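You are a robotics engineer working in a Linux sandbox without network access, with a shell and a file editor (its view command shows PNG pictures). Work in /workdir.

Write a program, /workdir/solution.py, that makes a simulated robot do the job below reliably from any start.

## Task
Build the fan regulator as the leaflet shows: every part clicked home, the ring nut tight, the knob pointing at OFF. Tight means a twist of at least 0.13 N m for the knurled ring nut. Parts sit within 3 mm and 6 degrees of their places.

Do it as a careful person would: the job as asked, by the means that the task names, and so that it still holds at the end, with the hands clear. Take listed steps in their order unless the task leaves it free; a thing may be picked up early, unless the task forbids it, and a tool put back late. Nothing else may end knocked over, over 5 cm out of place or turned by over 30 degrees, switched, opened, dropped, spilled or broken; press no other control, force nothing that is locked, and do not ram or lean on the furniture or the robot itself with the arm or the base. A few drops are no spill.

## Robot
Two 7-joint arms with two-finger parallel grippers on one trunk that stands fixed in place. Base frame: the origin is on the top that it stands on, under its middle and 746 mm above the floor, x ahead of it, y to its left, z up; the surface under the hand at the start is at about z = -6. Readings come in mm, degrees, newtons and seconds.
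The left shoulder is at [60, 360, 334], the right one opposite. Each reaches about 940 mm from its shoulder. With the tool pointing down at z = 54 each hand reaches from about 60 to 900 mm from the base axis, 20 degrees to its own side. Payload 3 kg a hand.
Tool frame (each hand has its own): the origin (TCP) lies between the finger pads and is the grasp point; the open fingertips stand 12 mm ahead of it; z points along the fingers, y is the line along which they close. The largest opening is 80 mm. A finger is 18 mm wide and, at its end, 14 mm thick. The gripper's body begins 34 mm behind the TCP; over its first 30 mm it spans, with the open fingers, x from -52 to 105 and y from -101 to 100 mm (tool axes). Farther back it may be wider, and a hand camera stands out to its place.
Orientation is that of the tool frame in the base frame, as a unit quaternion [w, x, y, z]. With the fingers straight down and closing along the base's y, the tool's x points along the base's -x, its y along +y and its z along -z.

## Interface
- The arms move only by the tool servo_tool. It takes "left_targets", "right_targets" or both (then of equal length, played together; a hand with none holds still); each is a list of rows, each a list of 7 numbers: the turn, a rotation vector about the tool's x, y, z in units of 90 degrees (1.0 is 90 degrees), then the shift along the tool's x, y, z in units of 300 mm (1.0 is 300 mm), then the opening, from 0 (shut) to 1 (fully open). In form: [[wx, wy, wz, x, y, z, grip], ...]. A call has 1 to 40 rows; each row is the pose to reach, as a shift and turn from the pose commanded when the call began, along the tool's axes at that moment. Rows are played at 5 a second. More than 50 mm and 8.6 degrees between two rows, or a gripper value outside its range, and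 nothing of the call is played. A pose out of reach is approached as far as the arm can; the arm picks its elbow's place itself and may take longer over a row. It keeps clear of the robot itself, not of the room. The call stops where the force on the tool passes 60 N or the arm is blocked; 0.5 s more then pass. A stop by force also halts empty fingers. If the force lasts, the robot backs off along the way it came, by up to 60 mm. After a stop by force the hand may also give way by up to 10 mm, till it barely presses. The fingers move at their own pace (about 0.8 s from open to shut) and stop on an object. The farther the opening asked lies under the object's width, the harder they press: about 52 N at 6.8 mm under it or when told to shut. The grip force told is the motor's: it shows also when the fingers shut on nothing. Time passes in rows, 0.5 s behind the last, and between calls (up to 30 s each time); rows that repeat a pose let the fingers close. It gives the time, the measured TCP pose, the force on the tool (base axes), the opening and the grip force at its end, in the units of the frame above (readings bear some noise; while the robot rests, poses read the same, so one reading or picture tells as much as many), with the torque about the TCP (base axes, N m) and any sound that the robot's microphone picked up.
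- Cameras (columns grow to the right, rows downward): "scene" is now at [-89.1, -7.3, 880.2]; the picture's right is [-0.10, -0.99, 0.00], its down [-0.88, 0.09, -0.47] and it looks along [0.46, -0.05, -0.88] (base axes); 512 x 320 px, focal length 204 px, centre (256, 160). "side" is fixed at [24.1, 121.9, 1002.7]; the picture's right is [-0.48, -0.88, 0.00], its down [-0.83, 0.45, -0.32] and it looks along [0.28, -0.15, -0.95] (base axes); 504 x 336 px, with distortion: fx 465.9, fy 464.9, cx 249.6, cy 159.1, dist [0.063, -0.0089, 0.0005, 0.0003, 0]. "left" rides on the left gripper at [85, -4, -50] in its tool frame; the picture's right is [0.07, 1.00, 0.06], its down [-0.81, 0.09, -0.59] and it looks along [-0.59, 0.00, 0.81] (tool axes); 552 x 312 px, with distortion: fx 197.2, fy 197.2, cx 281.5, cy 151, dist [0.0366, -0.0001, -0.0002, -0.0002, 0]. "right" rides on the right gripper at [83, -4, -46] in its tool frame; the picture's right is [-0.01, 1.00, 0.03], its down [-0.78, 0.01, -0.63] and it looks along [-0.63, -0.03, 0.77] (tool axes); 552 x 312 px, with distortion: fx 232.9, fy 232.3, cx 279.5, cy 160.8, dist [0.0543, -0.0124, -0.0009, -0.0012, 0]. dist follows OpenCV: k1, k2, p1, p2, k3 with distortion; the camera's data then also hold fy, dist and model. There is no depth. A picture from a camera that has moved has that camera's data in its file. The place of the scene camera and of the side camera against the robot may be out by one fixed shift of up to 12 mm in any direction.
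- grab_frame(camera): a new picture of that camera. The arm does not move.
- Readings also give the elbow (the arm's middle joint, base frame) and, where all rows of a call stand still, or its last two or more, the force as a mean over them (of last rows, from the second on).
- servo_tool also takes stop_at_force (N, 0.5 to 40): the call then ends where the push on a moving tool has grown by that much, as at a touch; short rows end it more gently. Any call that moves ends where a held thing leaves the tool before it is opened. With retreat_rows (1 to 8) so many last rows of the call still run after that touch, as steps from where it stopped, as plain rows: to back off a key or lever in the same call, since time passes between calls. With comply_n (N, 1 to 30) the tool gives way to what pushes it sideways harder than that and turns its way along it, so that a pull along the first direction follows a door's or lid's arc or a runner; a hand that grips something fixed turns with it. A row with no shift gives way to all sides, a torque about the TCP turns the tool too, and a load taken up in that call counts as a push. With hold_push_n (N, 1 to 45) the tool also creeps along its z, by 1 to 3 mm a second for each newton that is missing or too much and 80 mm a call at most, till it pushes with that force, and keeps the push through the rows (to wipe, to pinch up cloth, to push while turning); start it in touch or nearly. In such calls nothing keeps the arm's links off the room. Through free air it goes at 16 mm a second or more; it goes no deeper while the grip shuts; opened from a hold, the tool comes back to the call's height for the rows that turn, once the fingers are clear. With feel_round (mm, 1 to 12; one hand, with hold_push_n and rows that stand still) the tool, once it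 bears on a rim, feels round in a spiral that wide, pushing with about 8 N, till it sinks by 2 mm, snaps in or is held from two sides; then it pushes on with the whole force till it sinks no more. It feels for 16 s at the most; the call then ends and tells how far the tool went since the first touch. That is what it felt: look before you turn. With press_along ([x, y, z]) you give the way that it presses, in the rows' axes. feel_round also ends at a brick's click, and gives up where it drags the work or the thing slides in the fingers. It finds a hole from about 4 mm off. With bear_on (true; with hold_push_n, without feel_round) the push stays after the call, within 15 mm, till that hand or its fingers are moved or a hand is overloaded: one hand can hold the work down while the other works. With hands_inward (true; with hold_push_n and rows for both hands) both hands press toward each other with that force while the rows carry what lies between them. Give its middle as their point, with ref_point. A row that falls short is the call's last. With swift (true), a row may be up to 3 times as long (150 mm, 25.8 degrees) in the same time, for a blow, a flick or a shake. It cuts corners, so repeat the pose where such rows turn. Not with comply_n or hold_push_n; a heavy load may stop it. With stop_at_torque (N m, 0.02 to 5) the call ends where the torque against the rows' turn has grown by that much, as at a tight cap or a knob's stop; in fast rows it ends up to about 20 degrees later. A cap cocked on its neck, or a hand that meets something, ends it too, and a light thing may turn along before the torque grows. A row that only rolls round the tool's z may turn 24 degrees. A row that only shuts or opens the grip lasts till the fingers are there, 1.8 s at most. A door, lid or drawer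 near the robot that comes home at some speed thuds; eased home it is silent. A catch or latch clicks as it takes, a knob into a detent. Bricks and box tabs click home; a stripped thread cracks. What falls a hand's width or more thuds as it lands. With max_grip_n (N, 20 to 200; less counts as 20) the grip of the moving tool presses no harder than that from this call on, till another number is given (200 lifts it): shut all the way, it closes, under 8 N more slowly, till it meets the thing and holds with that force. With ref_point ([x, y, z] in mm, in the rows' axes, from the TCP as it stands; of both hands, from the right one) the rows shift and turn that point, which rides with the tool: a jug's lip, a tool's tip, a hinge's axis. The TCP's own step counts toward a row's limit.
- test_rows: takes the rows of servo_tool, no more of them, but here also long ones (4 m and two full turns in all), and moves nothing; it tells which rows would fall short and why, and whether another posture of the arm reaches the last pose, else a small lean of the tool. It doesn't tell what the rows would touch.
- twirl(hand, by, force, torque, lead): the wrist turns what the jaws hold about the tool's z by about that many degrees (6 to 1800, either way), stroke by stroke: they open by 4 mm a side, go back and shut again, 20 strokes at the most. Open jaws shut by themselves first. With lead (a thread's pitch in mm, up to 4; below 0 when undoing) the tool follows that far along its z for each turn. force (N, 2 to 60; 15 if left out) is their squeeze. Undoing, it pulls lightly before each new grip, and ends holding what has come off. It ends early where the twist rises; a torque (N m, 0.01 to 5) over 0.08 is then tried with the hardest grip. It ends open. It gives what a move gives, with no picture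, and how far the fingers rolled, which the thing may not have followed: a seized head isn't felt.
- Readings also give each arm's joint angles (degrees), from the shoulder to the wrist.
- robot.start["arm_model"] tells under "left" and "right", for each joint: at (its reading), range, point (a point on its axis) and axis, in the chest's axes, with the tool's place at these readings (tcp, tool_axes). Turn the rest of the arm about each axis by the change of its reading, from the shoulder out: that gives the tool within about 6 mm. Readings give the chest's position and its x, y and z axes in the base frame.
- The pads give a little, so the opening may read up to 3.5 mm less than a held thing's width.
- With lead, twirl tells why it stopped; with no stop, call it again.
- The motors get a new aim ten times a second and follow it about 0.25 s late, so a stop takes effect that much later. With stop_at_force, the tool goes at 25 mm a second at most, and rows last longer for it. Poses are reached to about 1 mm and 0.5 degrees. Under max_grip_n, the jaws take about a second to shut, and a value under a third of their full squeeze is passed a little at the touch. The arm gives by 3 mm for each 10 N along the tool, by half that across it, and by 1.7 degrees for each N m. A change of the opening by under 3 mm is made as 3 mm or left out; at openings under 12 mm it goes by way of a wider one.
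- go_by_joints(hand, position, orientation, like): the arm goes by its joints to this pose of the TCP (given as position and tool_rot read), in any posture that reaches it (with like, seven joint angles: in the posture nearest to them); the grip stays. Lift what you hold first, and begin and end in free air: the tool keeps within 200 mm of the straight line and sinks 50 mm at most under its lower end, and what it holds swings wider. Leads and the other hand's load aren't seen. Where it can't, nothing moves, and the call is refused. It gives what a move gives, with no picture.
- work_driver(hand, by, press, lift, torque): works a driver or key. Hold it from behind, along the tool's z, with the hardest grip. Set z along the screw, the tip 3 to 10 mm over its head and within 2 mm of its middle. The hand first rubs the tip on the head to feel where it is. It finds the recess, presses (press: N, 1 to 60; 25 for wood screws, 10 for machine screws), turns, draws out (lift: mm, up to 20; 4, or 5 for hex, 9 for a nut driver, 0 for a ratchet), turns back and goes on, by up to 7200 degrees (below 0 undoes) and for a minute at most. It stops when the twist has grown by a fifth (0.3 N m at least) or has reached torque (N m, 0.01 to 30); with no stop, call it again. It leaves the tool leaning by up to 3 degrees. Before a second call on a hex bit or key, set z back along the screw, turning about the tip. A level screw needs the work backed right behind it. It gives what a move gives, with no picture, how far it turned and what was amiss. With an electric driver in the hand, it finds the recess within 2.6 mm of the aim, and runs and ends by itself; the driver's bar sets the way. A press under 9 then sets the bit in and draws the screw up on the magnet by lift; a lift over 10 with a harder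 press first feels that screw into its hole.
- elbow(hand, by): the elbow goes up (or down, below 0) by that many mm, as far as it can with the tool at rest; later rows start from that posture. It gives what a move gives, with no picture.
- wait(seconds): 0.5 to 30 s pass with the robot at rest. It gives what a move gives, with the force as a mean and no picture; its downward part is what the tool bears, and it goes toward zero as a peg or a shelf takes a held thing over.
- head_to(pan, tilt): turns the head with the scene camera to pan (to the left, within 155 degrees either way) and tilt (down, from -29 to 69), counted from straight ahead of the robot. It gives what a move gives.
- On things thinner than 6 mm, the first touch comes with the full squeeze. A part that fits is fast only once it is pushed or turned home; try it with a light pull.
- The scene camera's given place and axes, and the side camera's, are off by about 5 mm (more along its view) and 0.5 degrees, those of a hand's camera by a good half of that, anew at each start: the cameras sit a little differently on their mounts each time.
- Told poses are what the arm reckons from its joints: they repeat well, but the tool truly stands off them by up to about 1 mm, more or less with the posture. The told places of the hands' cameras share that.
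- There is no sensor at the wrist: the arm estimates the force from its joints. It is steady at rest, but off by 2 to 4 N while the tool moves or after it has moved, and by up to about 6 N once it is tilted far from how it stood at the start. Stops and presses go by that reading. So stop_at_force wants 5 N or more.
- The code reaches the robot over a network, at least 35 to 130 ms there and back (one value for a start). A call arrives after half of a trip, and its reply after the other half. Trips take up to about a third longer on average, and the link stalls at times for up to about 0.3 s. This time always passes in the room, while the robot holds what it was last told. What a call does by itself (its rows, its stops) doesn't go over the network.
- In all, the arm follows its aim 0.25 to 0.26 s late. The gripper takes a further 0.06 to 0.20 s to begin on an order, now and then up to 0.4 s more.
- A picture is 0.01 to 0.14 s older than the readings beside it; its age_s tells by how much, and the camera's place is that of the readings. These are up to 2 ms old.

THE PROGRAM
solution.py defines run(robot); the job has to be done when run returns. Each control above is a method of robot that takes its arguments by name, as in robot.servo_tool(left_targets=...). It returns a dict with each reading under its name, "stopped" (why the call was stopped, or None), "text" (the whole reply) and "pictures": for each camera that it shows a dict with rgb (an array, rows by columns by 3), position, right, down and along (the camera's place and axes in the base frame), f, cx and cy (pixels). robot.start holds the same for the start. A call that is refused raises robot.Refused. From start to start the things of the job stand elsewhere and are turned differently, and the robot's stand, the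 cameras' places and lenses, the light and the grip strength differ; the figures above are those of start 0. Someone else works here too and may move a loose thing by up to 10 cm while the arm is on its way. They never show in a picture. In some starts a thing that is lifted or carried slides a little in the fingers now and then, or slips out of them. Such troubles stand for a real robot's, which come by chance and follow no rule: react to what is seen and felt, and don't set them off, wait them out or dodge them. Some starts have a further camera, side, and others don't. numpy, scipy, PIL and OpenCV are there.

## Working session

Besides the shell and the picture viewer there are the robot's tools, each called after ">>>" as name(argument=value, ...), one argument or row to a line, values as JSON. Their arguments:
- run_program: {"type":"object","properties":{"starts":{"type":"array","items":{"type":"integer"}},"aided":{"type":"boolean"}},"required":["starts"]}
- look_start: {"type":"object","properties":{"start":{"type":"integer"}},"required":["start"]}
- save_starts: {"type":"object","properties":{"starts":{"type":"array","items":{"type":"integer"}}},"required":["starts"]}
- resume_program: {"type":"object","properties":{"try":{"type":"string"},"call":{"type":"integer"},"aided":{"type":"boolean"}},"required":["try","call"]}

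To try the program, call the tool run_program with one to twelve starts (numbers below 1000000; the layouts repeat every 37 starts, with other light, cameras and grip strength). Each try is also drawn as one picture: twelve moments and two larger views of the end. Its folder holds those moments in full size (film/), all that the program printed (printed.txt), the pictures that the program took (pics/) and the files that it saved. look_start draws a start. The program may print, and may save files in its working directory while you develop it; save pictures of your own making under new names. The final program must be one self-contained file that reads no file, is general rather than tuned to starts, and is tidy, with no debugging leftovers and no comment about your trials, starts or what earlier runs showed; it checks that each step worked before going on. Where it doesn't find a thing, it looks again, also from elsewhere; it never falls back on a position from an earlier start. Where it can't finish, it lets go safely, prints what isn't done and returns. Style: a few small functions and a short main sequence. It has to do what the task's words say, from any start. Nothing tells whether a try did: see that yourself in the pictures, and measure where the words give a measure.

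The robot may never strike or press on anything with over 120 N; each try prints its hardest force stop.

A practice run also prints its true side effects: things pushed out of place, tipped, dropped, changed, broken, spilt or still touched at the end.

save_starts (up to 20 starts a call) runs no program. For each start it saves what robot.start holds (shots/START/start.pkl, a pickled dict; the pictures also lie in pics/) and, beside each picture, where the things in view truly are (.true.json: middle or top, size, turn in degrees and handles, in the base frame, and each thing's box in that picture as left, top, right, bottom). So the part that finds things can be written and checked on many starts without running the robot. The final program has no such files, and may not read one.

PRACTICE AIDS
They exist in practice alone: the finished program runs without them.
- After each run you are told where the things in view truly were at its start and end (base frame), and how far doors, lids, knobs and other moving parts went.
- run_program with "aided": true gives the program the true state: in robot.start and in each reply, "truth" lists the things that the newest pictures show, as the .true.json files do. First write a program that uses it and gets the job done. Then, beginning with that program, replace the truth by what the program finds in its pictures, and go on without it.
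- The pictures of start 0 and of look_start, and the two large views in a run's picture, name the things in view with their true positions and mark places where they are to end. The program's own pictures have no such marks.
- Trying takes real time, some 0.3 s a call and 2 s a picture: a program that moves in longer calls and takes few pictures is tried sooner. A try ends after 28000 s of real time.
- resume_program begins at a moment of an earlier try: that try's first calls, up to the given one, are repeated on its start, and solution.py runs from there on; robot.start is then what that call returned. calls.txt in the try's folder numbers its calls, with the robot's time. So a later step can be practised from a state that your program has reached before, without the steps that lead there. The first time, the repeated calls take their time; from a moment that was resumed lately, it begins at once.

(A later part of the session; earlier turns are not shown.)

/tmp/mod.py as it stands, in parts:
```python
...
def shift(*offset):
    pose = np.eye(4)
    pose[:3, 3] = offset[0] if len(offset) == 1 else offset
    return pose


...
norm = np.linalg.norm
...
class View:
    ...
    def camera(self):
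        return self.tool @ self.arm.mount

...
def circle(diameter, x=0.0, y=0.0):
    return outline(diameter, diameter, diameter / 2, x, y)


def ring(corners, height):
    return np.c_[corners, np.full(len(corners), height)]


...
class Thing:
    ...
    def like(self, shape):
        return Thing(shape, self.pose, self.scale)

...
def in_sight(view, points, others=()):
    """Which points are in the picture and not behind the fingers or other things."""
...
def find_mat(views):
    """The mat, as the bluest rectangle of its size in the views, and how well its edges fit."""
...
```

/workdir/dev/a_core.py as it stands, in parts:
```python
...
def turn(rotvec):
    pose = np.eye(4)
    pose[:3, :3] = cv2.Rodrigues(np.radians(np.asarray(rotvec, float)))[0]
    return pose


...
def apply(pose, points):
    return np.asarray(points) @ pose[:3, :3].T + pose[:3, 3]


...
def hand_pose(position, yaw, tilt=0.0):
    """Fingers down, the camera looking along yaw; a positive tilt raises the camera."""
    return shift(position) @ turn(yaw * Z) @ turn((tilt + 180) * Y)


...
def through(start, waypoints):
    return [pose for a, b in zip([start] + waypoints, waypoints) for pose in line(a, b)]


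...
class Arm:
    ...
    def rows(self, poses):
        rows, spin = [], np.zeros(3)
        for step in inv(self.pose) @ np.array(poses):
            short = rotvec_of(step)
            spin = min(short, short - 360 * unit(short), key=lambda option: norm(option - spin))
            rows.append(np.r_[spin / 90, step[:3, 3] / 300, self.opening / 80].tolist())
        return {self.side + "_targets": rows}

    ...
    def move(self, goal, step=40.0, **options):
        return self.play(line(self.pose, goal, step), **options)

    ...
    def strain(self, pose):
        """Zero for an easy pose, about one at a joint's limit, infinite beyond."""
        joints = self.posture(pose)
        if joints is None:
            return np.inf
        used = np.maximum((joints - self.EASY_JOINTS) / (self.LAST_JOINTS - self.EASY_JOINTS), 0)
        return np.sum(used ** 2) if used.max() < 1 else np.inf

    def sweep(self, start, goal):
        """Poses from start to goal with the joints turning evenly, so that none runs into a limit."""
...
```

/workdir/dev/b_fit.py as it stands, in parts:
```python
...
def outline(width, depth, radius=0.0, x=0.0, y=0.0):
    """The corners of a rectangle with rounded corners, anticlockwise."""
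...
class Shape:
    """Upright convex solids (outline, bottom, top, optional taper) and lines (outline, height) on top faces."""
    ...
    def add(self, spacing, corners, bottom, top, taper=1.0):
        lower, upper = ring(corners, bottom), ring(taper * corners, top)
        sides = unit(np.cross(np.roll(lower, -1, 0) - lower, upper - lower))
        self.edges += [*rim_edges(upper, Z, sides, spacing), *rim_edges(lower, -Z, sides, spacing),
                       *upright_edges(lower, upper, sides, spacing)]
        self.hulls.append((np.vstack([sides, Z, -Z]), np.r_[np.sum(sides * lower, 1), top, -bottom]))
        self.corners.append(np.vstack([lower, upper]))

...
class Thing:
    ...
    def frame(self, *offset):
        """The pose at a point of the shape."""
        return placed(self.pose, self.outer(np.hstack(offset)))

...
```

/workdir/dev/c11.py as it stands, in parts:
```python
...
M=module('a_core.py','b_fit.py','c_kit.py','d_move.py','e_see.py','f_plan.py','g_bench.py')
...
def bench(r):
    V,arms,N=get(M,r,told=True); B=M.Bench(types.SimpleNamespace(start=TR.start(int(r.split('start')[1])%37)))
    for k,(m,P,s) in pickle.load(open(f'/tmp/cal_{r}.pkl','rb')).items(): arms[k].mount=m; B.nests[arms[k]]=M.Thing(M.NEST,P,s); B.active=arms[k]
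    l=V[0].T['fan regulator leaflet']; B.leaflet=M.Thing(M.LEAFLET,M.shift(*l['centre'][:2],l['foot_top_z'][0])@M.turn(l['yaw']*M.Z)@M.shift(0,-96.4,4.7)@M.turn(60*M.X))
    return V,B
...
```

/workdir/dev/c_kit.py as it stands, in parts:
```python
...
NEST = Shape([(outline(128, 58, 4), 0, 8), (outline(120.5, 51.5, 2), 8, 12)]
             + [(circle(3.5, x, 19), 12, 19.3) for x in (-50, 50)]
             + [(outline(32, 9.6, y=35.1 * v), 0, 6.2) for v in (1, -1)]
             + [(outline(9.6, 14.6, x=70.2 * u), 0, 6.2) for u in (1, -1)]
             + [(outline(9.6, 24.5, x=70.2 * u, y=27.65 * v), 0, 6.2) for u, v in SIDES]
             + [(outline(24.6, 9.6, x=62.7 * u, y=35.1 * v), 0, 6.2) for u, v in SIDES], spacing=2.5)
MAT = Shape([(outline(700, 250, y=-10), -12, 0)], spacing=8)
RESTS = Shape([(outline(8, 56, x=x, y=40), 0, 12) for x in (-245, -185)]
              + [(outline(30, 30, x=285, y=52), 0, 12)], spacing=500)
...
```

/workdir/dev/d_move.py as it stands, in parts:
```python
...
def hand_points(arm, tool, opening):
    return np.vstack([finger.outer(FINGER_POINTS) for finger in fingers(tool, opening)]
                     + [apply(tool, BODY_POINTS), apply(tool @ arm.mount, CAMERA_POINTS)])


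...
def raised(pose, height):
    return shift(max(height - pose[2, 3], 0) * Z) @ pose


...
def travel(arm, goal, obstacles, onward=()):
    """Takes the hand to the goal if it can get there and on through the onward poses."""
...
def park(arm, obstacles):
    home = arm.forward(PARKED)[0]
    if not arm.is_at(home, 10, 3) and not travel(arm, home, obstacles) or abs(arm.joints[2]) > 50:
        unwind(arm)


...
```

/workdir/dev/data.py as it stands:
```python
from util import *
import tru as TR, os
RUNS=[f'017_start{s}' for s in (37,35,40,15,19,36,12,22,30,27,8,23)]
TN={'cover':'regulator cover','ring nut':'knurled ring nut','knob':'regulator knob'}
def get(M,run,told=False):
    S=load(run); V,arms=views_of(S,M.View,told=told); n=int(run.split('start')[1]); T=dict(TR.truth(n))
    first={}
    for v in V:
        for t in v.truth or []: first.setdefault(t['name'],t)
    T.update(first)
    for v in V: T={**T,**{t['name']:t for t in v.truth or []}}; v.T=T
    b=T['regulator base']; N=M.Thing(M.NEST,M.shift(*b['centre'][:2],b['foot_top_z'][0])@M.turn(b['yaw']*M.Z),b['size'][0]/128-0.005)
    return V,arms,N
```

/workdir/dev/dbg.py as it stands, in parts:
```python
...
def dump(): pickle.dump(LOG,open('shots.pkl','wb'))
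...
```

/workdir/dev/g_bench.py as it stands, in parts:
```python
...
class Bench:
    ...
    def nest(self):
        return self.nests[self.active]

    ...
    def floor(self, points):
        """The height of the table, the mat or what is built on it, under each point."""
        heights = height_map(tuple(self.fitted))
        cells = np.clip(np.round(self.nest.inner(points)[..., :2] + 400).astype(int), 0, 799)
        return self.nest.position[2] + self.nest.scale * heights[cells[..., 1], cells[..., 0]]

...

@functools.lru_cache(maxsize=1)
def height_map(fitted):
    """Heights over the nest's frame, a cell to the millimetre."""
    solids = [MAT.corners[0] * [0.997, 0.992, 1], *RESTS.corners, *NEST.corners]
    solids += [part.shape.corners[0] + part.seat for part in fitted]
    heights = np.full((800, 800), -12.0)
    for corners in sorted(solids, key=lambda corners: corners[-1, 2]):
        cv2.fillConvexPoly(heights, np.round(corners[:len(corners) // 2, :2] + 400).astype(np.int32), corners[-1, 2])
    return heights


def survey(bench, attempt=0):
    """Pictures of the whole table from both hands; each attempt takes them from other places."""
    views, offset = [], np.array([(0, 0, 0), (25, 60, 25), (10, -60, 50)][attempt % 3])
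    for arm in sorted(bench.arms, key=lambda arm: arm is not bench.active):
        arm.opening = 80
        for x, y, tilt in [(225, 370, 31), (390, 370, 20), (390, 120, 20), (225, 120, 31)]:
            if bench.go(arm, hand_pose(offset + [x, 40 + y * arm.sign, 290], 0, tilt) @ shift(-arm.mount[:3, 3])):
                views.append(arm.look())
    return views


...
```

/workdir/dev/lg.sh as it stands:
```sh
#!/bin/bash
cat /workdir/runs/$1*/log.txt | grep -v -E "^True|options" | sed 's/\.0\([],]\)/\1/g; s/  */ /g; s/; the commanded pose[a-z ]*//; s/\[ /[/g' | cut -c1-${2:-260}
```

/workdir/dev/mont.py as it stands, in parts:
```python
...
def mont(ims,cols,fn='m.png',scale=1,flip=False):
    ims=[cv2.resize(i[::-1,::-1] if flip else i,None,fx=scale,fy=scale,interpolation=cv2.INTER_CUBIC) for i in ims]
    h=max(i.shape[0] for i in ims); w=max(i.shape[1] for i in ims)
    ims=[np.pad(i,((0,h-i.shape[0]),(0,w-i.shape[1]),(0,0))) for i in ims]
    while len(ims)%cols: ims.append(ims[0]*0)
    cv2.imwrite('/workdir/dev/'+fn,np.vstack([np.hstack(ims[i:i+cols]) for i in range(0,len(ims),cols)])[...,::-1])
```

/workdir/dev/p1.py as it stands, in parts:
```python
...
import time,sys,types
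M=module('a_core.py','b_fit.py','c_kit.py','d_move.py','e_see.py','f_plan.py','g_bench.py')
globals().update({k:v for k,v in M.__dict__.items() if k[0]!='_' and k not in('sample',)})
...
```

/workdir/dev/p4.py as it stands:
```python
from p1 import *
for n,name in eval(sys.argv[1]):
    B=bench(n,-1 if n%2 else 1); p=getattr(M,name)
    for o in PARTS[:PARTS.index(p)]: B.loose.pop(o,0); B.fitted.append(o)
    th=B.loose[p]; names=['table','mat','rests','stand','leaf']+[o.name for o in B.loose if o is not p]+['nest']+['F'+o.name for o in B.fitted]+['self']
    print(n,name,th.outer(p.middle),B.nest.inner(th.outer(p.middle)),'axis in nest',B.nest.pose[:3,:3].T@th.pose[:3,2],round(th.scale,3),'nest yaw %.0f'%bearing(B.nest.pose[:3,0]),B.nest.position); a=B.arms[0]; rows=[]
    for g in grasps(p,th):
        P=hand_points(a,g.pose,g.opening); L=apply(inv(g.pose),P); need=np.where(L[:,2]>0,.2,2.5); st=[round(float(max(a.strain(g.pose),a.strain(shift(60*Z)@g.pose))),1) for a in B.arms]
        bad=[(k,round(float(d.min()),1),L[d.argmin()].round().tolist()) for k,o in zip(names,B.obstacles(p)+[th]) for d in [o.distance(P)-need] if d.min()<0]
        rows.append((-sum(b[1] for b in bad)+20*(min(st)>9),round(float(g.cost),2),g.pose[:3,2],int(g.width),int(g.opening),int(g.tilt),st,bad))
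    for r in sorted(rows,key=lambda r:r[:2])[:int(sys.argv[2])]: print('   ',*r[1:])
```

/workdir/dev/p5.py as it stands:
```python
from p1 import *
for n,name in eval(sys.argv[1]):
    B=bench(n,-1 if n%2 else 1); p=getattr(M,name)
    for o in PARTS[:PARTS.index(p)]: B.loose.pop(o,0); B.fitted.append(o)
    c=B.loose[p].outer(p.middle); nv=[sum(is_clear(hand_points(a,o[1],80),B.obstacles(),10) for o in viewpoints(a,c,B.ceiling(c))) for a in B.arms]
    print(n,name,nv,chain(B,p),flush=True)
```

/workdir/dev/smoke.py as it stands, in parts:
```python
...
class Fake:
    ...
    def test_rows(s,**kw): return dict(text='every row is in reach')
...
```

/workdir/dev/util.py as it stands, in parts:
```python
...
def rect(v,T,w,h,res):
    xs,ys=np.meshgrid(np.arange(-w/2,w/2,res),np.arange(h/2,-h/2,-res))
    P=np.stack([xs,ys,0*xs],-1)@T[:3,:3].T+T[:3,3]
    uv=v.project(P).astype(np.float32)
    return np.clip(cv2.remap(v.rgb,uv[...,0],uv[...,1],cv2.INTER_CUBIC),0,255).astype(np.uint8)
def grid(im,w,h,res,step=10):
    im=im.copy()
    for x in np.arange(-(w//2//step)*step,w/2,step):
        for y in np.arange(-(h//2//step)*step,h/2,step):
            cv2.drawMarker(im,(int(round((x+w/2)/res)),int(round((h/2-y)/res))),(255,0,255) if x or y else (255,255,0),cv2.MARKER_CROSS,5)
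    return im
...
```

View /workdir/dev/m.png

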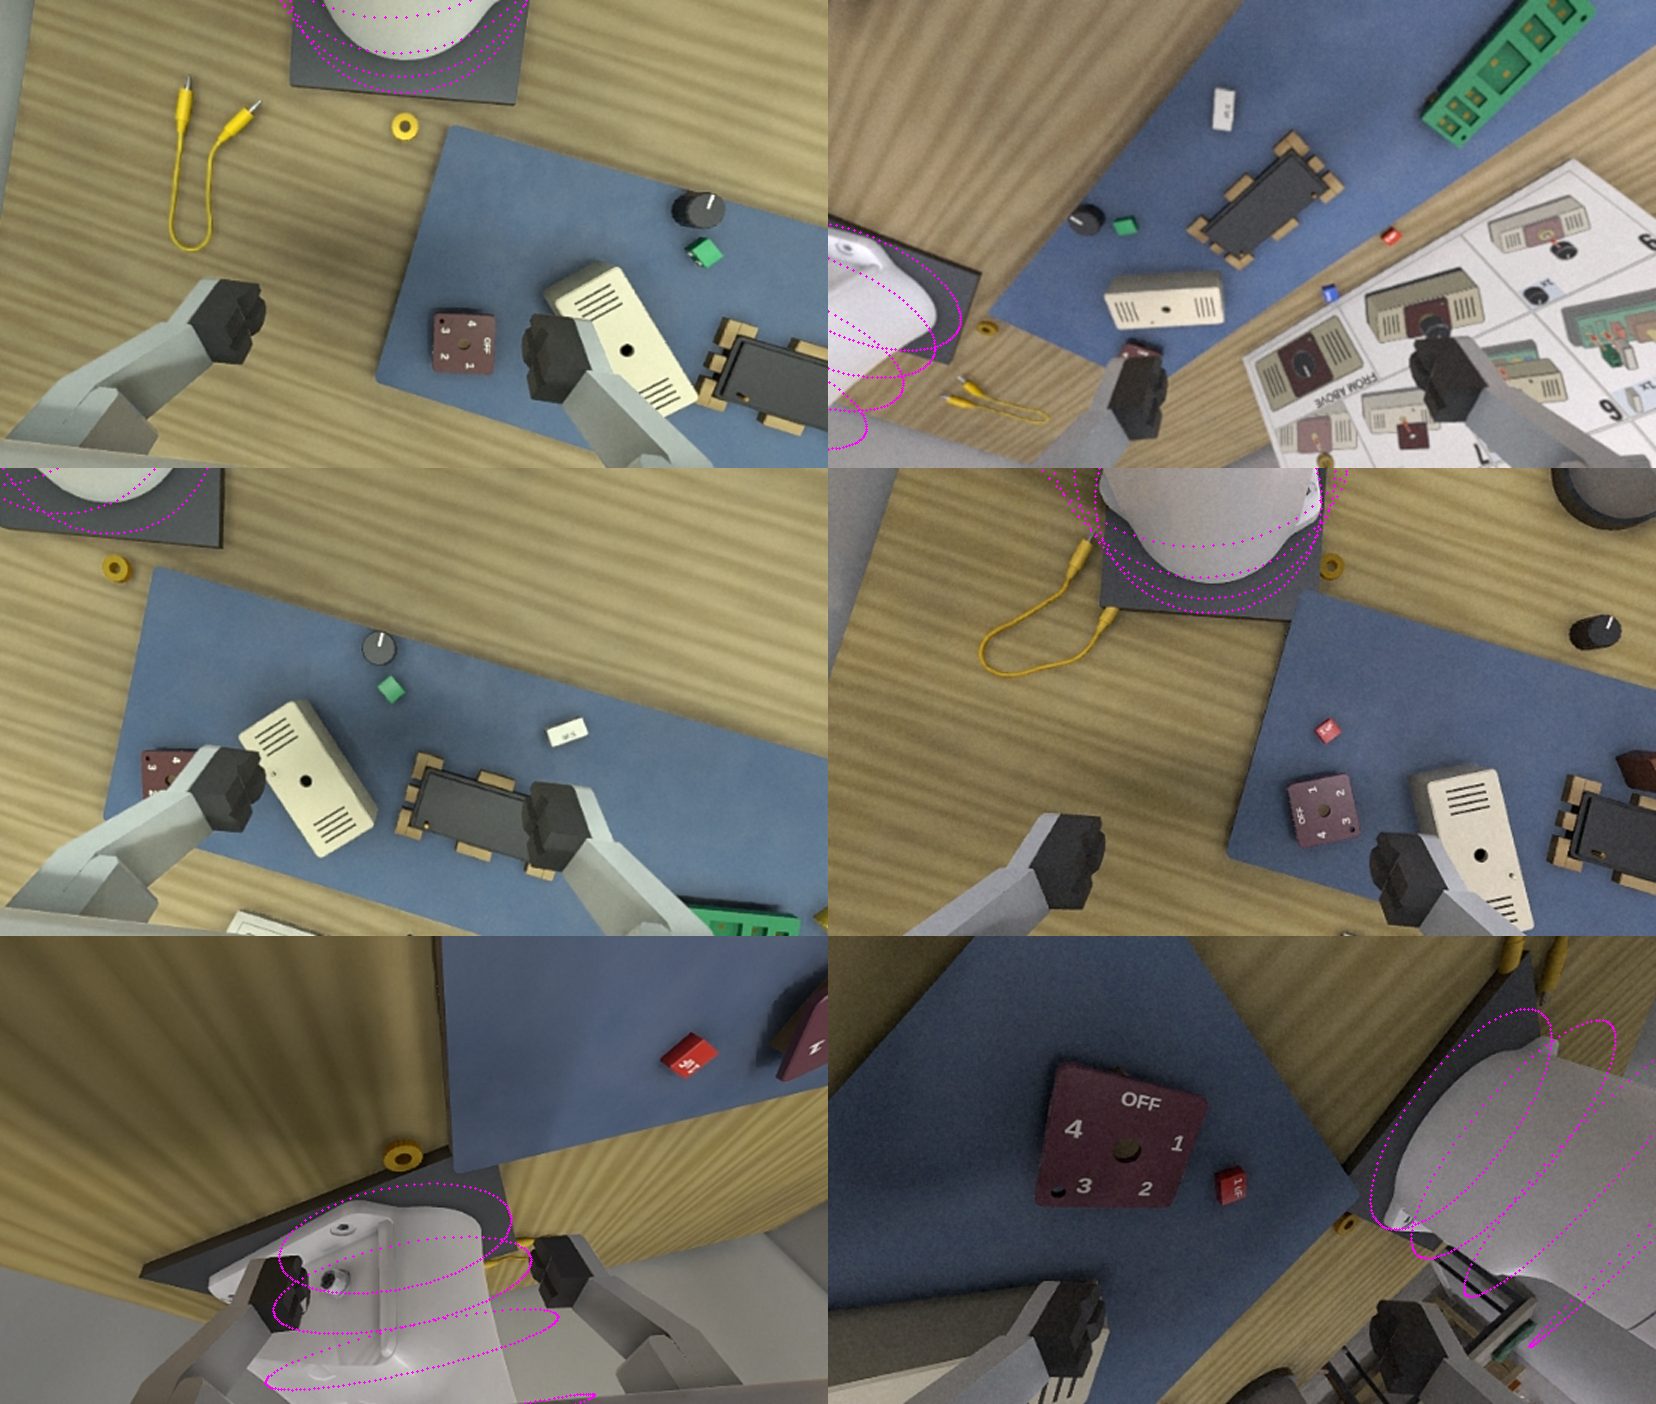

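```bash
cd /workdir/dev && cat > p7.py <<'E'
from c11 import *
import json
from PIL import Image
ims=[]
for r,sy in (('017_start8',-1),('017_start30',1)):
    V,B=bench(r); sc=[]
    for v in V:
        P=M.ring(M.circle(196,60,360*sy),0); sc.append(M.in_sight(v,P).mean()-np.linalg.norm(v.camera[:3,3]-[60,360*sy,20])/3000)
    for i in np.argsort(sc)[::-1][:2]:
        ims.append(grid(gam(rect(V[i],M.shift(60,360*sy,0),400,300,.5),.8),400,300,.5,20))
mont(ims,2)
E
python p7.py
```

```text
(no output)
```

View /workdir/dev/m.png

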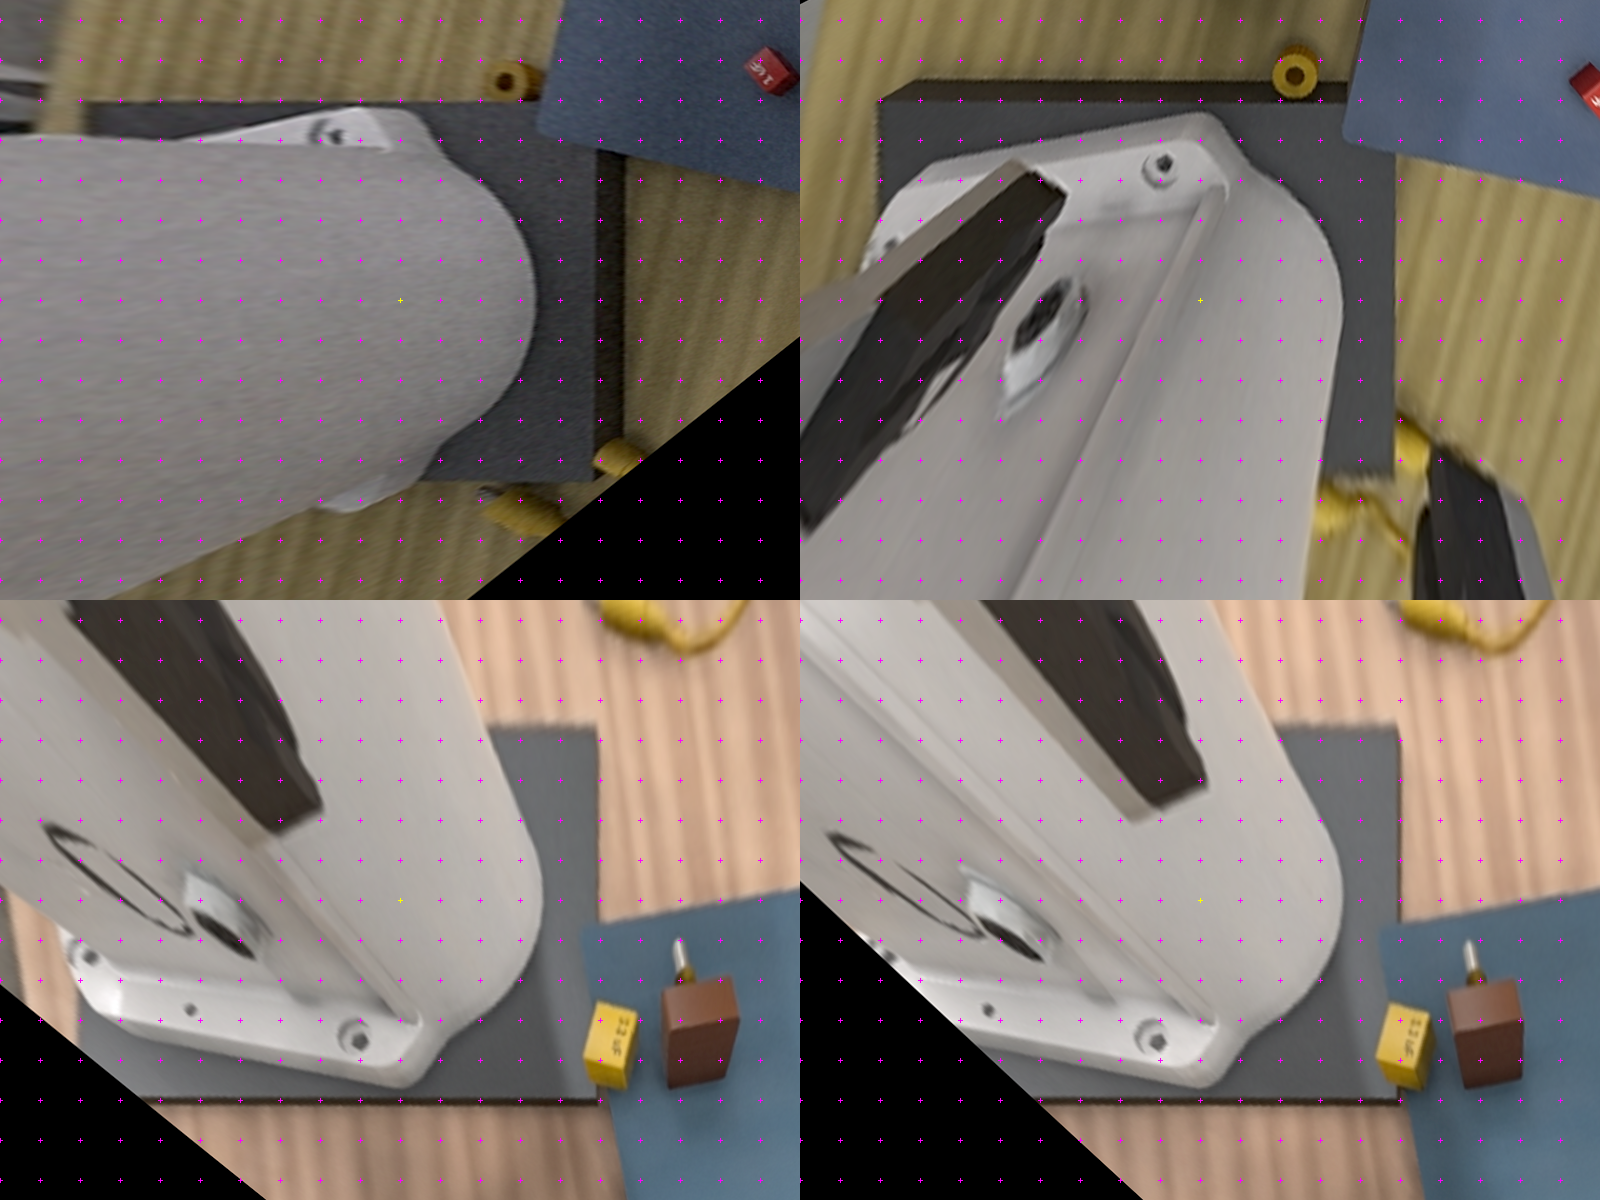

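```bash
cd /workdir/dev && python - <<'E'
s=open('c_kit.py').read()
i=s.index("STAND = ")
s=s[:i]+'''
# The robot's own plates, trunk and feet, in the base frame.
HALF_FOOT = np.array([(73, 18), (56, 48), (12, 95), (-10, 95), (-155, 65)])
FOOT = np.vstack([HALF_FOOT, HALF_FOOT[::-1] * [1, -1]])
STAND = Shape([(outline(259, 190, x=29.5, y=355 * v), -20, 0) for v in (1, -1)]
              + [(circle(120), -20, 20), (circle(80), 0, 900)]
              + [(FOOT + [60, 360 * v], 0, 140, 0.85) for v in (1, -1)]
              + [(circle(150, 60, 360 * v), 140, 450) for v in (1, -1)], spacing=500)
'''
open('c_kit.py','w').write(s)
s=open('b_fit.py').read()
s=s.replace("ring(taper * corners, top)","ring(taper * corners + (1 - taper) * corners.mean(0), top)")
open('b_fit.py','w').write(s)
s=open('g_bench.py').read()
i=s.index("@functools.lru_cache(maxsize=1)"); j=s.index("def survey(")
s=s[:i]+'''@functools.lru_cache(maxsize=1)
def height_map(nest, fitted):
    """Heights over the nest's frame, a cell to the millimetre."""
    solids = [MAT.corners[0] * [0.997, 0.992, 1], *RESTS.corners, *NEST.corners, *map(nest.inner, STAND.corners[:2])]
    solids += [part.shape.corners[0] + part.seat for part in fitted]
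    heights = np.full((1200, 1200), -12.0)
    for corners in sorted(solids, key=lambda corners: corners[-1, 2]):
        cv2.fillConvexPoly(heights, np.round(corners[:len(corners) // 2, :2] + 600).astype(np.int32), corners[-1, 2])
    return heights


'''+s[j:]
s=s.replace("height_map(tuple(self.fitted))","height_map(self.nest, tuple(self.fitted))").replace("+ 400).astype(int), 0, 799)","+ 600).astype(int), 0, 1199)")
open('g_bench.py','w').write(s)
E
export OMP_NUM_THREADS=1; python p5.py "[(4,'NUT'),(8,'NUT'),(16,'NUT'),(13,'LARGE'),(10,'NUT')]" > /tmp/o0 2>&1 & python p5.py "[(15,'NUT'),(30,'LARGE'),(32,'NUT'),(25,'NUT'),(35,'NUT')]" >/tmp/o1 2>&1; wait; cat /tmp/o0 /tmp/o1
```

```text
4 NUT [16, 2] l[v2]l
8 NUT [14, 5] {0.0 7s}NONE
16 NUT [19, 5] l[v5]l
13 LARGE [0, 19] r[v0]rr
10 NUT [18, 16] l
15 NUT [18, 1] l[v1]l
30 LARGE [4, 19] r[v4]rr
32 NUT [18, 14] l
25 NUT [20, 9] l[v9]
35 NUT [18, 13] l
```

```bash
cd /workdir/dev && sed -i 's/for g in grasps(p,th):/for g in awkward_grasps(p,th):\n        if g.opening>g.width+15: continue/; s/need=np.where(L\[:,2\]>0,.2,2.5)/P[L[:,2]>0,2]+=2.3; need=2.5/' p4.py && export OMP_NUM_THREADS=1 && python p4.py "[(8,'NUT')]" 8; python - <<'E'
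from c11 import *
V,B=bench('017_start8'); vs=[v for v in V if v.tag=='ring nut']; print(len(vs),B.nest.scale)
print(M.find_mat([v for v in V if v.tag=='survey'])[0].corners()[4:],B.nest.like(M.MAT).corners()[4:])
E
```

```text
8 NUT [ 107. -251.   -6.] [ 325.71 -165.89   -8.33] axis in nest [0. 0. 1.] 0.961 nest yaw -102 [328.  22.   2.]
    -1.93 [ 0.01 -0.77 -0.64] 22 29 49 [0.7, inf] [('mat', -2.5, [2.0, -29.0, 12.0]), ('stand', -0.5, [2.0, 15.0, 12.0])]
    -1.96 [ 0.   -0.26 -0.97] 22 29 -15 [inf, 0.0] [('mat', -2.6, [-9.0, 29.0, 12.0]), ('stand', -1.4, [-9.0, -29.0, 12.0])]
    -1.37 [ 0.01 -0.77 -0.64] 22 29 49 [0.8, inf] [('mat', -2.7, [-2.0, -29.0, 12.0]), ('stand', -1.8, [-2.0, 29.0, 12.0])]
    -1.93 [-0.19 -0.74 -0.64] 22 29 49 [0.6, inf] [('mat', -2.2, [-10.0, -32.0, -6.0]), ('stand', -3.2, [-2.0, -22.0, 12.0])]
    -2.21 [ 0.01 -0.77 -0.64] 22 36 49 [0.7, inf] [('mat', -5.2, [-2.0, -32.0, 12.0]), ('stand', -0.5, [2.0, 18.0, 12.0])]
    -2.35 [-0.1  -0.41 -0.91] 22 29 -25 [inf, 0.2] [('mat', -1.9, [9.0, 29.0, 5.0]), ('stand', -4.1, [-2.0, 22.0, 12.0])]
    -1.96 [-0.06 -0.25 -0.97] 22 29 -15 [inf, 0.0] [('mat', -2.0, [9.0, 29.0, 5.0]), ('stand', -4.3, [-5.0, 29.0, 12.0])]
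    -2.49 [-0.06 -0.25 -0.97] 22 29 -15 [inf, 0.0] [('mat', -1.9, [9.0, 29.0, 5.0]), ('stand', -5.0, [-5.0, 22.0, 12.0])]
1 0.9531974511494209
[[ 362.72 -328.05    2.91]
 [ 508.62  324.26    2.91]
 [ 275.65  376.37    2.91]
 [ 129.75 -275.95    2.91]] [[ 362.44 -327.39    2.72]
 [ 508.64  323.63    2.72]
 [ 276.13  375.85    2.72]
 [ 129.93 -275.18    2.72]]
```

```bash
cd /workdir/dev && ls ../runs; for r in 012 013 014 015 016; do echo == $r; ./lg.sh $r 200 | grep -E "touch|push|feel|after|in hand|host|^[a-z]|twirl|rolled" | cut -c1-220; done
```

```text
003_start0
004_start0
005_start0
006_start13
006_start17
006_start3
006_start7
007_start0
008_start0
009_start0
010_start0
011_start0
012_start0
013_start0
014_start0
015_start0
016_start0
017_start12
017_start15
017_start19
017_start22
017_start23
017_start27
017_start30
017_start35
017_start36
017_start37
017_start40
017_start8
== 012
right 7 0.2893600674450627 [352.01 -10.02 7.08] [0. 0. -83.69] 0.8714192676268963 0.921875 [0.31 4.02 1.79]
left 7 0.5916833887891855 [351.38 -6.75 5.02] [0. 0. -84.07] 0.9198112156958425 0.921875 [-2.48 -1.58 0.57]
circuit board
 in hand q0.77 [-0.14 -0.11 -0.1 ] [0.04 0.12 -0.15]
 in hand q0.77 [-0.15 -0.11 -0.09] [0.05 0.11 -0.15]
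 in hand q0.78 [-0.14 -0.15 -0.1 ] [0.16 0.11 -0.13]
 touch [0.41 0.76 0.8 ] [-0.3 -0.9 -0.2] None [[352, -7, 20], -84, 0, [17, 23]]
 feel [0.92 -2.29 -0.7 ] [-0.4 -0.5 -0.6] snap ['t: 102.0', 'the left tool went since the first touch: [-3.1, -0.9, -1]', 'heard: snap', 'stopped in row 20 (left hand): it sank and bears again, or is 
 after [[349, -8, 19], -84, 0, [16, 21]] [[349, -8, 14], -84, 0, [5, 23]]
rotary switch
real 101 cpu 11 pics 23
== 013
right -75 120 n n! n n! | n n n p! | n n n! n! | n! n n n! | 
right -75 140 n n! n Y! | n n p Y! | n n n n! | n! n n! p! | 
right -75 175 n n! Y Y! | p Y Y Y! | n n p Y! | p! Y p! Y! | 
right -75 210 n Y Y! Y! | Y Y Y! Y! | Y Y Y! Y! | Y! Y Y! Y! | 
right -75 250 Y . Y! Y! | Y . Y! Y! | Y . Y! Y! | Y . Y! Y! | 
right -40 120 n! n n n | n n n Y | n n n n | n n n n | 
right -40 140 n! n n Y | n n Y Y | n n n n | n n n Y | 
right -40 175 n! n Y Y | Y Y Y Y | n n Y Y | Y Y Y Y | 
right -40 210 n! Y Y Y | Y Y Y Y | Y Y Y Y | Y Y Y Y | 
right -40 250 Y Y Y Y | Y Y Y Y | Y Y Y Y | Y Y Y Y | 
right 0 120 n n n n | n n n Y | n n n n | n n n n | 
right 0 140 n n n Y | n n Y Y | n n n n | n n p Y | 
right 0 175 n n Y . | Y Y Y . | n n Y . | Y Y Y . | 
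right 0 210 n Y Y . | Y Y Y . | Y Y Y . | Y Y Y . | 
right 0 250 Y Y . . | Y Y . . | Y Y . . | Y Y . . | 
right 30 120 n . . . | n . . . | n . . . | n . . . | 
right 30 140 n! . . . | n! . . . | n! . . . | n! . . . | 
right 30 175 . . . . | . . . . | . . . . | . . . . | 
right 30 210 . . . . | . . . . | . . . . | . . . . | 
right 30 250 . . . . | . . . . | . . . . | . . . . | 
left -75 120 . . . n | . . . Y | . . . n | . . . n | 
left -75 140 . . n! Y | . . p! Y | . . n! n | . . n! Y | 
left -75 175 . . Y Y | . . Y Y | . . Y Y | . . Y Y | 
left -75 210 . Y! Y Y | . Y! Y Y | . Y! Y Y | . Y! Y Y | 
left -75 250 Y! Y Y p | Y! Y Y p | Y! Y Y Y | Y! Y Y Y | 
left -40 120 . . . n | . . . Y | . . . n | . . . n | 
left -40 140 . . n! Y | . . p! Y | . . n! n | . . n! Y | 
left -40 175 . . Y Y | . . Y Y | . . Y Y | . . Y Y | 
left -40 210 . Y! Y Y | . Y! Y Y | . Y! Y Y | . Y! Y Y | 
left -40 250 Y! Y Y Y | Y! Y Y Y | Y! Y Y Y | Y! Y Y Y | 
left 0 120 . . . n | . . . Y | . . . n | . . . n | 
left 0 140 . . n! Y | . . p! Y | . . n! n | . . Y! Y | 
left 0 175 . . Y Y | . . Y Y | . . Y Y | . . Y Y | 
left 0 210 . Y! Y Y | . Y! Y Y | . Y! Y Y | . Y! Y Y | 
left 0 250 Y! Y Y Y | Y! Y Y Y | Y! Y Y Y | Y! Y Y Y | 
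left 30 120 . . . Y | . . . Y | . . . n | . . . n | 
left 30 140 . . n! Y | . . p! Y | . . n! Y | . . Y! Y | 
left 30 175 . . Y Y | . . Y Y | . . Y Y | . . Y Y | 
left 30 210 . Y! Y Y | . Y! Y Y | . Y! Y Y | . Y! Y Y | 
left 30 250 Y! Y Y Y | Y! Y Y Y | Y! Y Y Y | Y! Y Y Y | 
real 90 cpu 12 pics 0
== 014
right 7 0.5395686891402368 [351.99 -7.11 5.23] [0. 0. -84.34] 0.9144053743284822 0.921875 [8.89 0.38 -5.68]
left 7 0.5996782936846735 [351.61 -6.78 5. ] [0. 0. -84.35] 0.9163568467938308 0.921875 [-2.92 -1.18 0.91]
circuit board
 in hand q0.76 [-0.53 -0.05 0.27] [0.05 0.23 0.01]
 in hand q0.76 [-0.49 -0.04 0.23] [0.01 0.25 -0.01]
 touch [0.06 0.39 0.72] [-0.2 -0.1 1.6] None [[352, -7, 20], -84, 0, [17, 23]]
 feel [1.02 0.68 -0.98] [-8.5 8.9 44.2] snap ['t: 107.8', 'heard: snap'] [[353, -8, 18], -84, 0, [16, 21]]
 after [[352, -6, 20], -84, 0, [17, 23]] [[352, -7, 14], -84, 0, [5, 23]]
rotary switch
real 100 cpu 10 pics 24
== 015
right 7 0.5681393142727231 [352.07 -7.16 5.1 ] [0. 0. -84.6] 0.9146799053038907 0.921875 [9.22 0.47 -5.45]
left 7 0.5988252737266514 [351.57 -6.72 5.13] [0. 0. -84.17] 0.9178330376806372 0.921875 [-2.47 -1.71 0.76]
circuit board
 in hand q0.77 [0.13 -0.21 0.17] [-0.04 0.02 0.14]
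 touch [0.31 0.8 0.57] [-0.9 -0.9 -0.1] None [[353, -7, 20], -84, 0, [17, 23]]
 push [0.37 0.79 0.47] [-1.7 0. 4.7] 
 push [0.5 0.86 0.27] [-3.5 2.1 12.7] 
 push [0.62 0.87 0.27] [-5.3 1.5 17.5] 
 push [0.64 0.88 0.17] [-7. 4. 25.5] 
 push [0.82 0.88 0.07] [-5.8 5.1 30.2] 
 push [0.73 0.66 -0.93] [-6.9 6.7 33.8] snap
 after [[352, -8, 19], -84, 0, [16, 21]] [[352, -8, 14], -84, 0, [5, 23]]
rotary switch
 in hand q0.71 [-0.34 0.01 0.08] [0.08 -0.13 -0.1 ]
 in hand q0.53 [-0.13 -0.06 0.14] [-0.18 -1.42 0.13]
 in hand q0.48 [-0.1 -0.02 0.46] [-0.09 1.19 0.01]
 host q0.85 [0.97 -0.41 0. ] [0. 0. 0.11]
 touch [-0.37 -0.1 0.97] [-0.8 1.8 1.8] None [[353, -8, 43], -84, 1, [19, 66]]
 push [-0.46 0.01 0.77] [-1.7 0.5 6.7] 
 push [-0.49 0.12 0.67] [-4. -1.5 15.8] 
 push [-0.65 0.13 0.47] [-5.8 -2.8 21.6] 
 push [-0.42 -0.13 -0.43] [-7.1 -3.6 27.7] snap
 after [[352, -7, 41], -84, 0, [18, 65]] [[352, -7, 14], -84, 0, [5, 23]]
small capacitor
real 194 cpu 14 pics 41
== 016
circuit board
rotary switch
small capacitor
medium capacitor
 in hand q0.65 [-0.04 0. -0.04] [-0.01 -0.23 0.01]
 in hand q0.59 [0.07 0.04 0.06] [0.01 0.11 0.06]
 in hand q0.82 [0.2 -0. 0.46] [-0.03 0.7 0.02]
 in hand q0.09 [-0.01 0. -0.01] [-0. -0.01 0. ]
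large capacitor
 in hand q0.93 [0.42 -0. 0.27] [-0.03 0.64 0.01]
 in hand q0.48 [-0.31 0. -0.36] [-0.03 0.52 0.04]
 in hand q0.13 [0.1 -0.01 0.22] [-0.01 -0.02 0.01]
 in hand q0.18 [-0.01 -0.01 0.12] [-0.01 0.07 -0.01]
terminal block
 in hand q0.40 [-0.07 -0. -0.05] [-0.02 0.02 0.01]
 in hand q0.13 [-0.05 -0. -0.07] [-0. 0.01 0. ]
 in hand q0.36 [-0.12 0. -0.18] [0. 0.13 -0. ]
 in hand q0.17 [0.09 0. 0.14] [0. -0.06 0. ]
ceramic resistor
 in hand q0.73 [-0.26 -0.07 0.02] [0. -0.18 -0.17]
 in hand q0.45 [-0.15 -0. -0.17] [-0. 0.2 0. ]
 in hand q0.76 [0.1 -0. 0.67] [0. -0.77 -0. ]
 host q0.87 [0.19 0.23 0. ] [0. 0. 0.6]
 touch [0.73 0.19 0.39] [0. -1.1 1.4] None [[356, -41, 26], -83, 1, [19, 34]]
 push 0.2/8 0.1/13 -0.6/15 [0.87 0.2 -0.62] snap
 after [[356, -41, 25], -83, 0, [18, 33]] [[352, -8, 14], -84, 0, [5, 23]]
cover
 in hand q0.82 [-0.26 -0.06 0.34] [-0.09 0.03 0.04]
 host q0.72 [0.87 -0.65 0. ] [0. 0. 0.21]
 touch [-0.44 -0.11 -0.32] [-0.2 -0.1 1. ] snap [[352, -8, 28], -84, 0, [12, 44]]
 push [-0.44 -0.11 -0.32] snap
 after [[352, -8, 28], -84, 0, [12, 44]] [[352, -8, 14], -84, 0, [5, 23]]
dial plate
 in hand q0.70 [-0.6 -0.01 -0.13] [-0.11 0.37 0.05]
 host q0.84 [0.68 -0.77 0. ] [0. 0. 0.12]
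 touch [-0.02 0.08 0.6 ] [-0.6 2. 1.6] None [[352, -8, 43], -84, 0, [41, 45]]
 push 0.5/6 0.4/15 0.4/19 0.3/27 0.3/33 0.1/40 0.0/46 [-0.83 0.42 0. ] 
 after [[353, -8, 43], -84, 0, [41, 44]] [[353, -7, 14], -84, 0, [5, 23]]
ring nut
 in hand q0.64 [-0.03 -0.05 -0.16] [-0.04 -0.87 -0. ]
 host q0.89 [0.57 0.24 0. ] [0. 0. -0.04]
 touch [0.68 -0.33 11.2 ] [-0.7 0. 0.6] None [[352, -8, 57], -141, 0, [54, 61]]
['t: 850.4', 'fingers rolled: 1130.0', 'strokes: 7'] [0.2 -0.54 8.49]
['t: 911.9', 'fingers rolled: 900.0', 'strokes: 6'] [0.16 -0.34 6.89]
['t: 957.3', 'fingers rolled: 371.0', 'strokes: 5', 'stopped: the twist at the wrist rose to the torque asked for'] [0.39 -0.55 5.49]
 after [[352, -6, 48], 2, 0, [45, 52]] [[352, -6, 14], -85, 0, [5, 23]]
knob
 in hand q0.49 [0.03 -0.01 0.11] [-0.02 2.24 -0.03]
 host q0.91 [0.35 0.49 0. ] [0. 0. -0.71]
 touch [0.61 0.25 2.27] [-1.5 -2.1 1.8] None [[353, -7, 63], -82, 2, [54, 72]]
 push 2.2/6 1.8/14 0.8/17 [0.66 0.72 0.77] snap
 after [[353, -7, 62], -82, 0, [53, 70]] [[353, -7, 14], -84, 0, [5, 23]]
real 752 cpu 39 pics 113
```

```bash
cd /workdir/dev && grep -l "'!'" old/*.py; cat old/e8.py; cat ../runs/013_start0/printed.txt | head; grep -h short ../runs/017*/log.txt | head -30
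```

```text
old/e8.py
def run2(robot):
    L,R=Arm(robot,'left'),Arm(robot,'right')
    hi=lambda a: hand_pose([400,440*a.sign,660],0,30)
    for a in (L,R): a.move(raised(a.pose,350)); log(a.posture(hi(a)),travel(a,hi(a),[]),a.joints,a.elbow)
    seen=set()
    for a,st in ((R,hand_pose([330,200,150],70)),(L,hand_pose([430,300,150],0,20))):
        travel(a,st,[])
        for b in (-75,-40,0,30):
            for r in (120,140,175,210,250):
                row=[]
                for rel in (0,180,90,45):
                    for lean in (0,15,30,50):
                        c=np.array([60,360,20])+r*apply(turn(b*Z),X)
                        g=shift(c)@turn(lean*apply(turn(b*Z),Y))@hand_pose([0,0,0],b+rel)
                        q=a.posture(g)
                        if q is None or q[3]>180: row.append('.'); continue
                        up=shift(60*Z)@g if a is R else shift(15*Z+70*apply(turn(b*Z),X))@g
                        path=through(a.pose,a.sweep(a.pose,up)+[g]); path=path[::-(len(path)//40+1)][::-1]
                        try: t=robot.test_rows(**a.rows(path))['text']
                        except Exception as e: row.append('R'); continue
                        ch='Y' if 'fall short' not in t else ('n' if 'no clear posture' in t else 'p')
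                        row.append(ch if a.strain(g)<np.inf else ch+'!')
                        if ch!='Y' and len(seen)<400: seen.add(t)
                    row.append('|')
                log(a.side,b,r,' '.join('%-2s'%x for x in row))
        travel(a,hi(a),[])
    pickle.dump(seen,open('texts.pkl','wb'))
   short right [223.67 339.62  73.24] [ 76.73  59.93   0.    60.75   0.27  74.34 -94.24] 39 row 38: the arm would meet the other arm; short by
   short right [223.67 339.62  73.24] [ 76.73  59.93   0.    60.75   0.27  74.34 -94.24] 33 row 31: the arm would meet the other arm; short by
   short right [223.67 339.62  73.24] [ 76.73  59.93   0.    60.75   0.27  74.34 -94.24] 23 row 22: the arm would meet the other arm; short by
```

```bash
cd /workdir/dev && cat > old/e10.py <<'E'
def run2(robot):
    L,R=Arm(robot,'left'),Arm(robot,'right'); n=int(os.getcwd().split('start')[-1])
    for a in (L,R): a.move(raised(a.pose,350)); park(a,[])
    rng=np.random.default_rng(n); out=[]
    a=L if n!=15 else R
    travel(a,hand_pose([330,-220,150],-70 if a is L else 180,0 if a is L else 30),[])
    while len(out)<500:
        b=rng.uniform(-10,80); r=rng.uniform(100,190); a.opening=rng.choice([30,80])
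        g=hand_pose(np.array([60,-360,8])+r*apply(turn(b*Z),X),rng.uniform(0,360),rng.uniform(-30,55))@turn(rng.normal(0,5)*X)
        d=norm(hand_points(a,g,a.opening)[:,:2]-[60,-360],axis=1).min()
        if not 82<d<112 or a.strain(g)>3 or a.strain(shift(60*Z)@g)>3: continue
        up=shift(60*Z+40*apply(turn(b*Z),X))@g
        path=through(a.pose,a.sweep(a.pose,up)+[g]); path=path[::-(len(path)//40+1)][::-1]
        try: t=robot.test_rows(**a.rows(path))['text']
        except Exception as e: t='R'
        out.append((a.side,g,a.opening,d,t,len(path),a.mount))
    pickle.dump(out,open('reach.pkl','wb'))
E
./mk.sh a_core.py b_fit.py c_kit.py d_move.py dbg.py old/e10.py; python smoke.py 4
```

```text
real 16 cpu 11 pics 0
```

>>> run_program(
  starts=[4,15],
  aided=true,
)

```text
start 4: the program ran to its end; ended at 60 s after 509 calls; force stops 0; side effects: none; picture: runs/018_start4/film.png
truly, at the start (base frame, mm): dial plate middle [330.0, -228.0, 18.0], turned 159.0 degrees; circuit board middle [411.0, 231.0, 19.0], turned 98.0 degrees; rotary switch middle [272.0, 229.0, 17.0], turned 121.0 degrees; large capacitor middle [379.0, 344.0, 11.0], turned -56.0 degrees; medium capacitor middle [325.0, 236.0, 10.0], turned -47.0 degrees; small capacitor middle [275.0, 63.0, 9.0], turned -19.0 degrees; ceramic resistor middle [164.0, -118.0, -2.0], turned -11.0 degrees; terminal block middle [187.0, 114.0, -2.0], turned 141.0 degrees; regulator cover middle [355.0, -124.0, 21.0], turned 66.0 degrees; knurled ring nut middle [177.0, -321.0, -3.0], turned 21.0 degrees; regulator knob middle [182.0, 3.0, 2.0], turned -88.0 degrees; fan regulator leaflet middle [567.0, -41.0, 126.0], turned -98.0 degrees; regulator base middle [333.0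, 40.0, 14.0], turned -101.0 degrees; regulator kit board middle [324.0, 42.0, 5.0], turned -101.0 degrees
truly, at the end (base frame, mm): dial plate middle [330.0, -228.0, 18.0], turned 159.0 degrees; circuit board middle [411.0, 231.0, 19.0], turned 98.0 degrees; rotary switch middle [272.0, 229.0, 17.0], turned 121.0 degrees; large capacitor middle [379.0, 344.0, 11.0], turned -56.0 degrees; medium capacitor middle [325.0, 236.0, 10.0], turned -47.0 degrees; small capacitor middle [275.0, 63.0, 9.0], turned -19.0 degrees; ceramic resistor middle [164.0, -118.0, -2.0], turned -11.0 degrees; terminal block middle [187.0, 114.0, -2.0], turned 141.0 degrees; regulator cover middle [355.0, -124.0, 21.0], turned 66.0 degrees; knurled ring nut middle [177.0, -321.0, -3.0], turned 21.0 degrees; regulator knob middle [182.0, 3.0, 2.0], turned -88.0 degrees; regulator base middle [333.0, 40.0, 14.0], turned -101.0 degrees; fan regulator leaflet middle [567.0, -41.0, 126.0], turned -98.0 degrees; regulator kit board middle [324.0, 42.0, 5.0], turned -101.0 degrees; yellow link plug middle [165.0, -426.0, -2.0], turned 66.0 degrees; yellow link lead middle [185.0, -486.0, -4.0]

start 15: the program ran to its end; ended at 102 s after 509 calls; force stops 0; side effects: none; picture: runs/018_start15/film.png
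truly, at the start (base frame, mm): dial plate middle [358.0, -283.0, 18.0], turned 4.0 degrees; circuit board middle [435.0, 181.0, 19.0], turned -88.0 degrees; rotary switch middle [412.0, 333.0, 3.0], turned -7.0 degrees; large capacitor middle [419.0, 276.0, 10.0], turned 139.0 degrees; medium capacitor middle [504.0, -67.0, -2.0], turned -90.0 degrees; small capacitor middle [502.0, 31.0, -3.0], turned -4.0 degrees; ceramic resistor middle [284.0, 43.0, 9.0], turned -153.0 degrees; terminal block middle [263.0, -104.0, 10.0], turned 135.0 degrees; regulator cover middle [341.0, -163.0, 21.0], turned 38.0 degrees; knurled ring nut middle [183.0, -350.0, -3.0], turned -6.0 degrees; regulator knob middle [231.0, -116.0, 13.0], turned 81.0 degrees; fan regulator leaflet middle [622.0, -44.0, 126.0], turned -102.0 degrees; regulator base middle [364.0, -14.0, 14.0], turned -101.0 degrees; regulator kit board middle [355.0, -12.0, 5.0], turned -101.0 degrees; yellow link lead middle [259.0, -534.0, -4.0]
truly, at the end (base frame, mm): dial plate middle [358.0, -283.0, 18.0], turned 4.0 degrees; circuit board middle [435.0, 181.0, 19.0], turned -88.0 degrees; rotary switch middle [412.0, 333.0, 3.0], turned -7.0 degrees; large capacitor middle [419.0, 276.0, 10.0], turned 139.0 degrees; medium capacitor middle [504.0, -67.0, -2.0], turned -90.0 degrees; small capacitor middle [502.0, 31.0, -3.0], turned -4.0 degrees; ceramic resistor middle [284.0, 43.0, 9.0], turned -153.0 degrees; terminal block middle [263.0, -104.0, 10.0], turned 135.0 degrees; regulator cover middle [341.0, -163.0, 21.0], turned 38.0 degrees; knurled ring nut middle [183.0, -350.0, -3.0], turned -6.0 degrees; regulator knob middle [231.0, -116.0, 13.0], turned 81.0 degrees; regulator base middle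 [364.0, -14.0, 14.0], turned -101.0 degrees; regulator kit board middle [355.0, -12.0, 5.0], turned -101.0 degrees; yellow link plug middle [191.0, -492.0, -1.0], turned 47.0 degrees; fan regulator leaflet middle [622.0, -44.0, 126.0], turned -102.0 degrees; yellow link lead middle [259.0, -534.0, -4.0]
```

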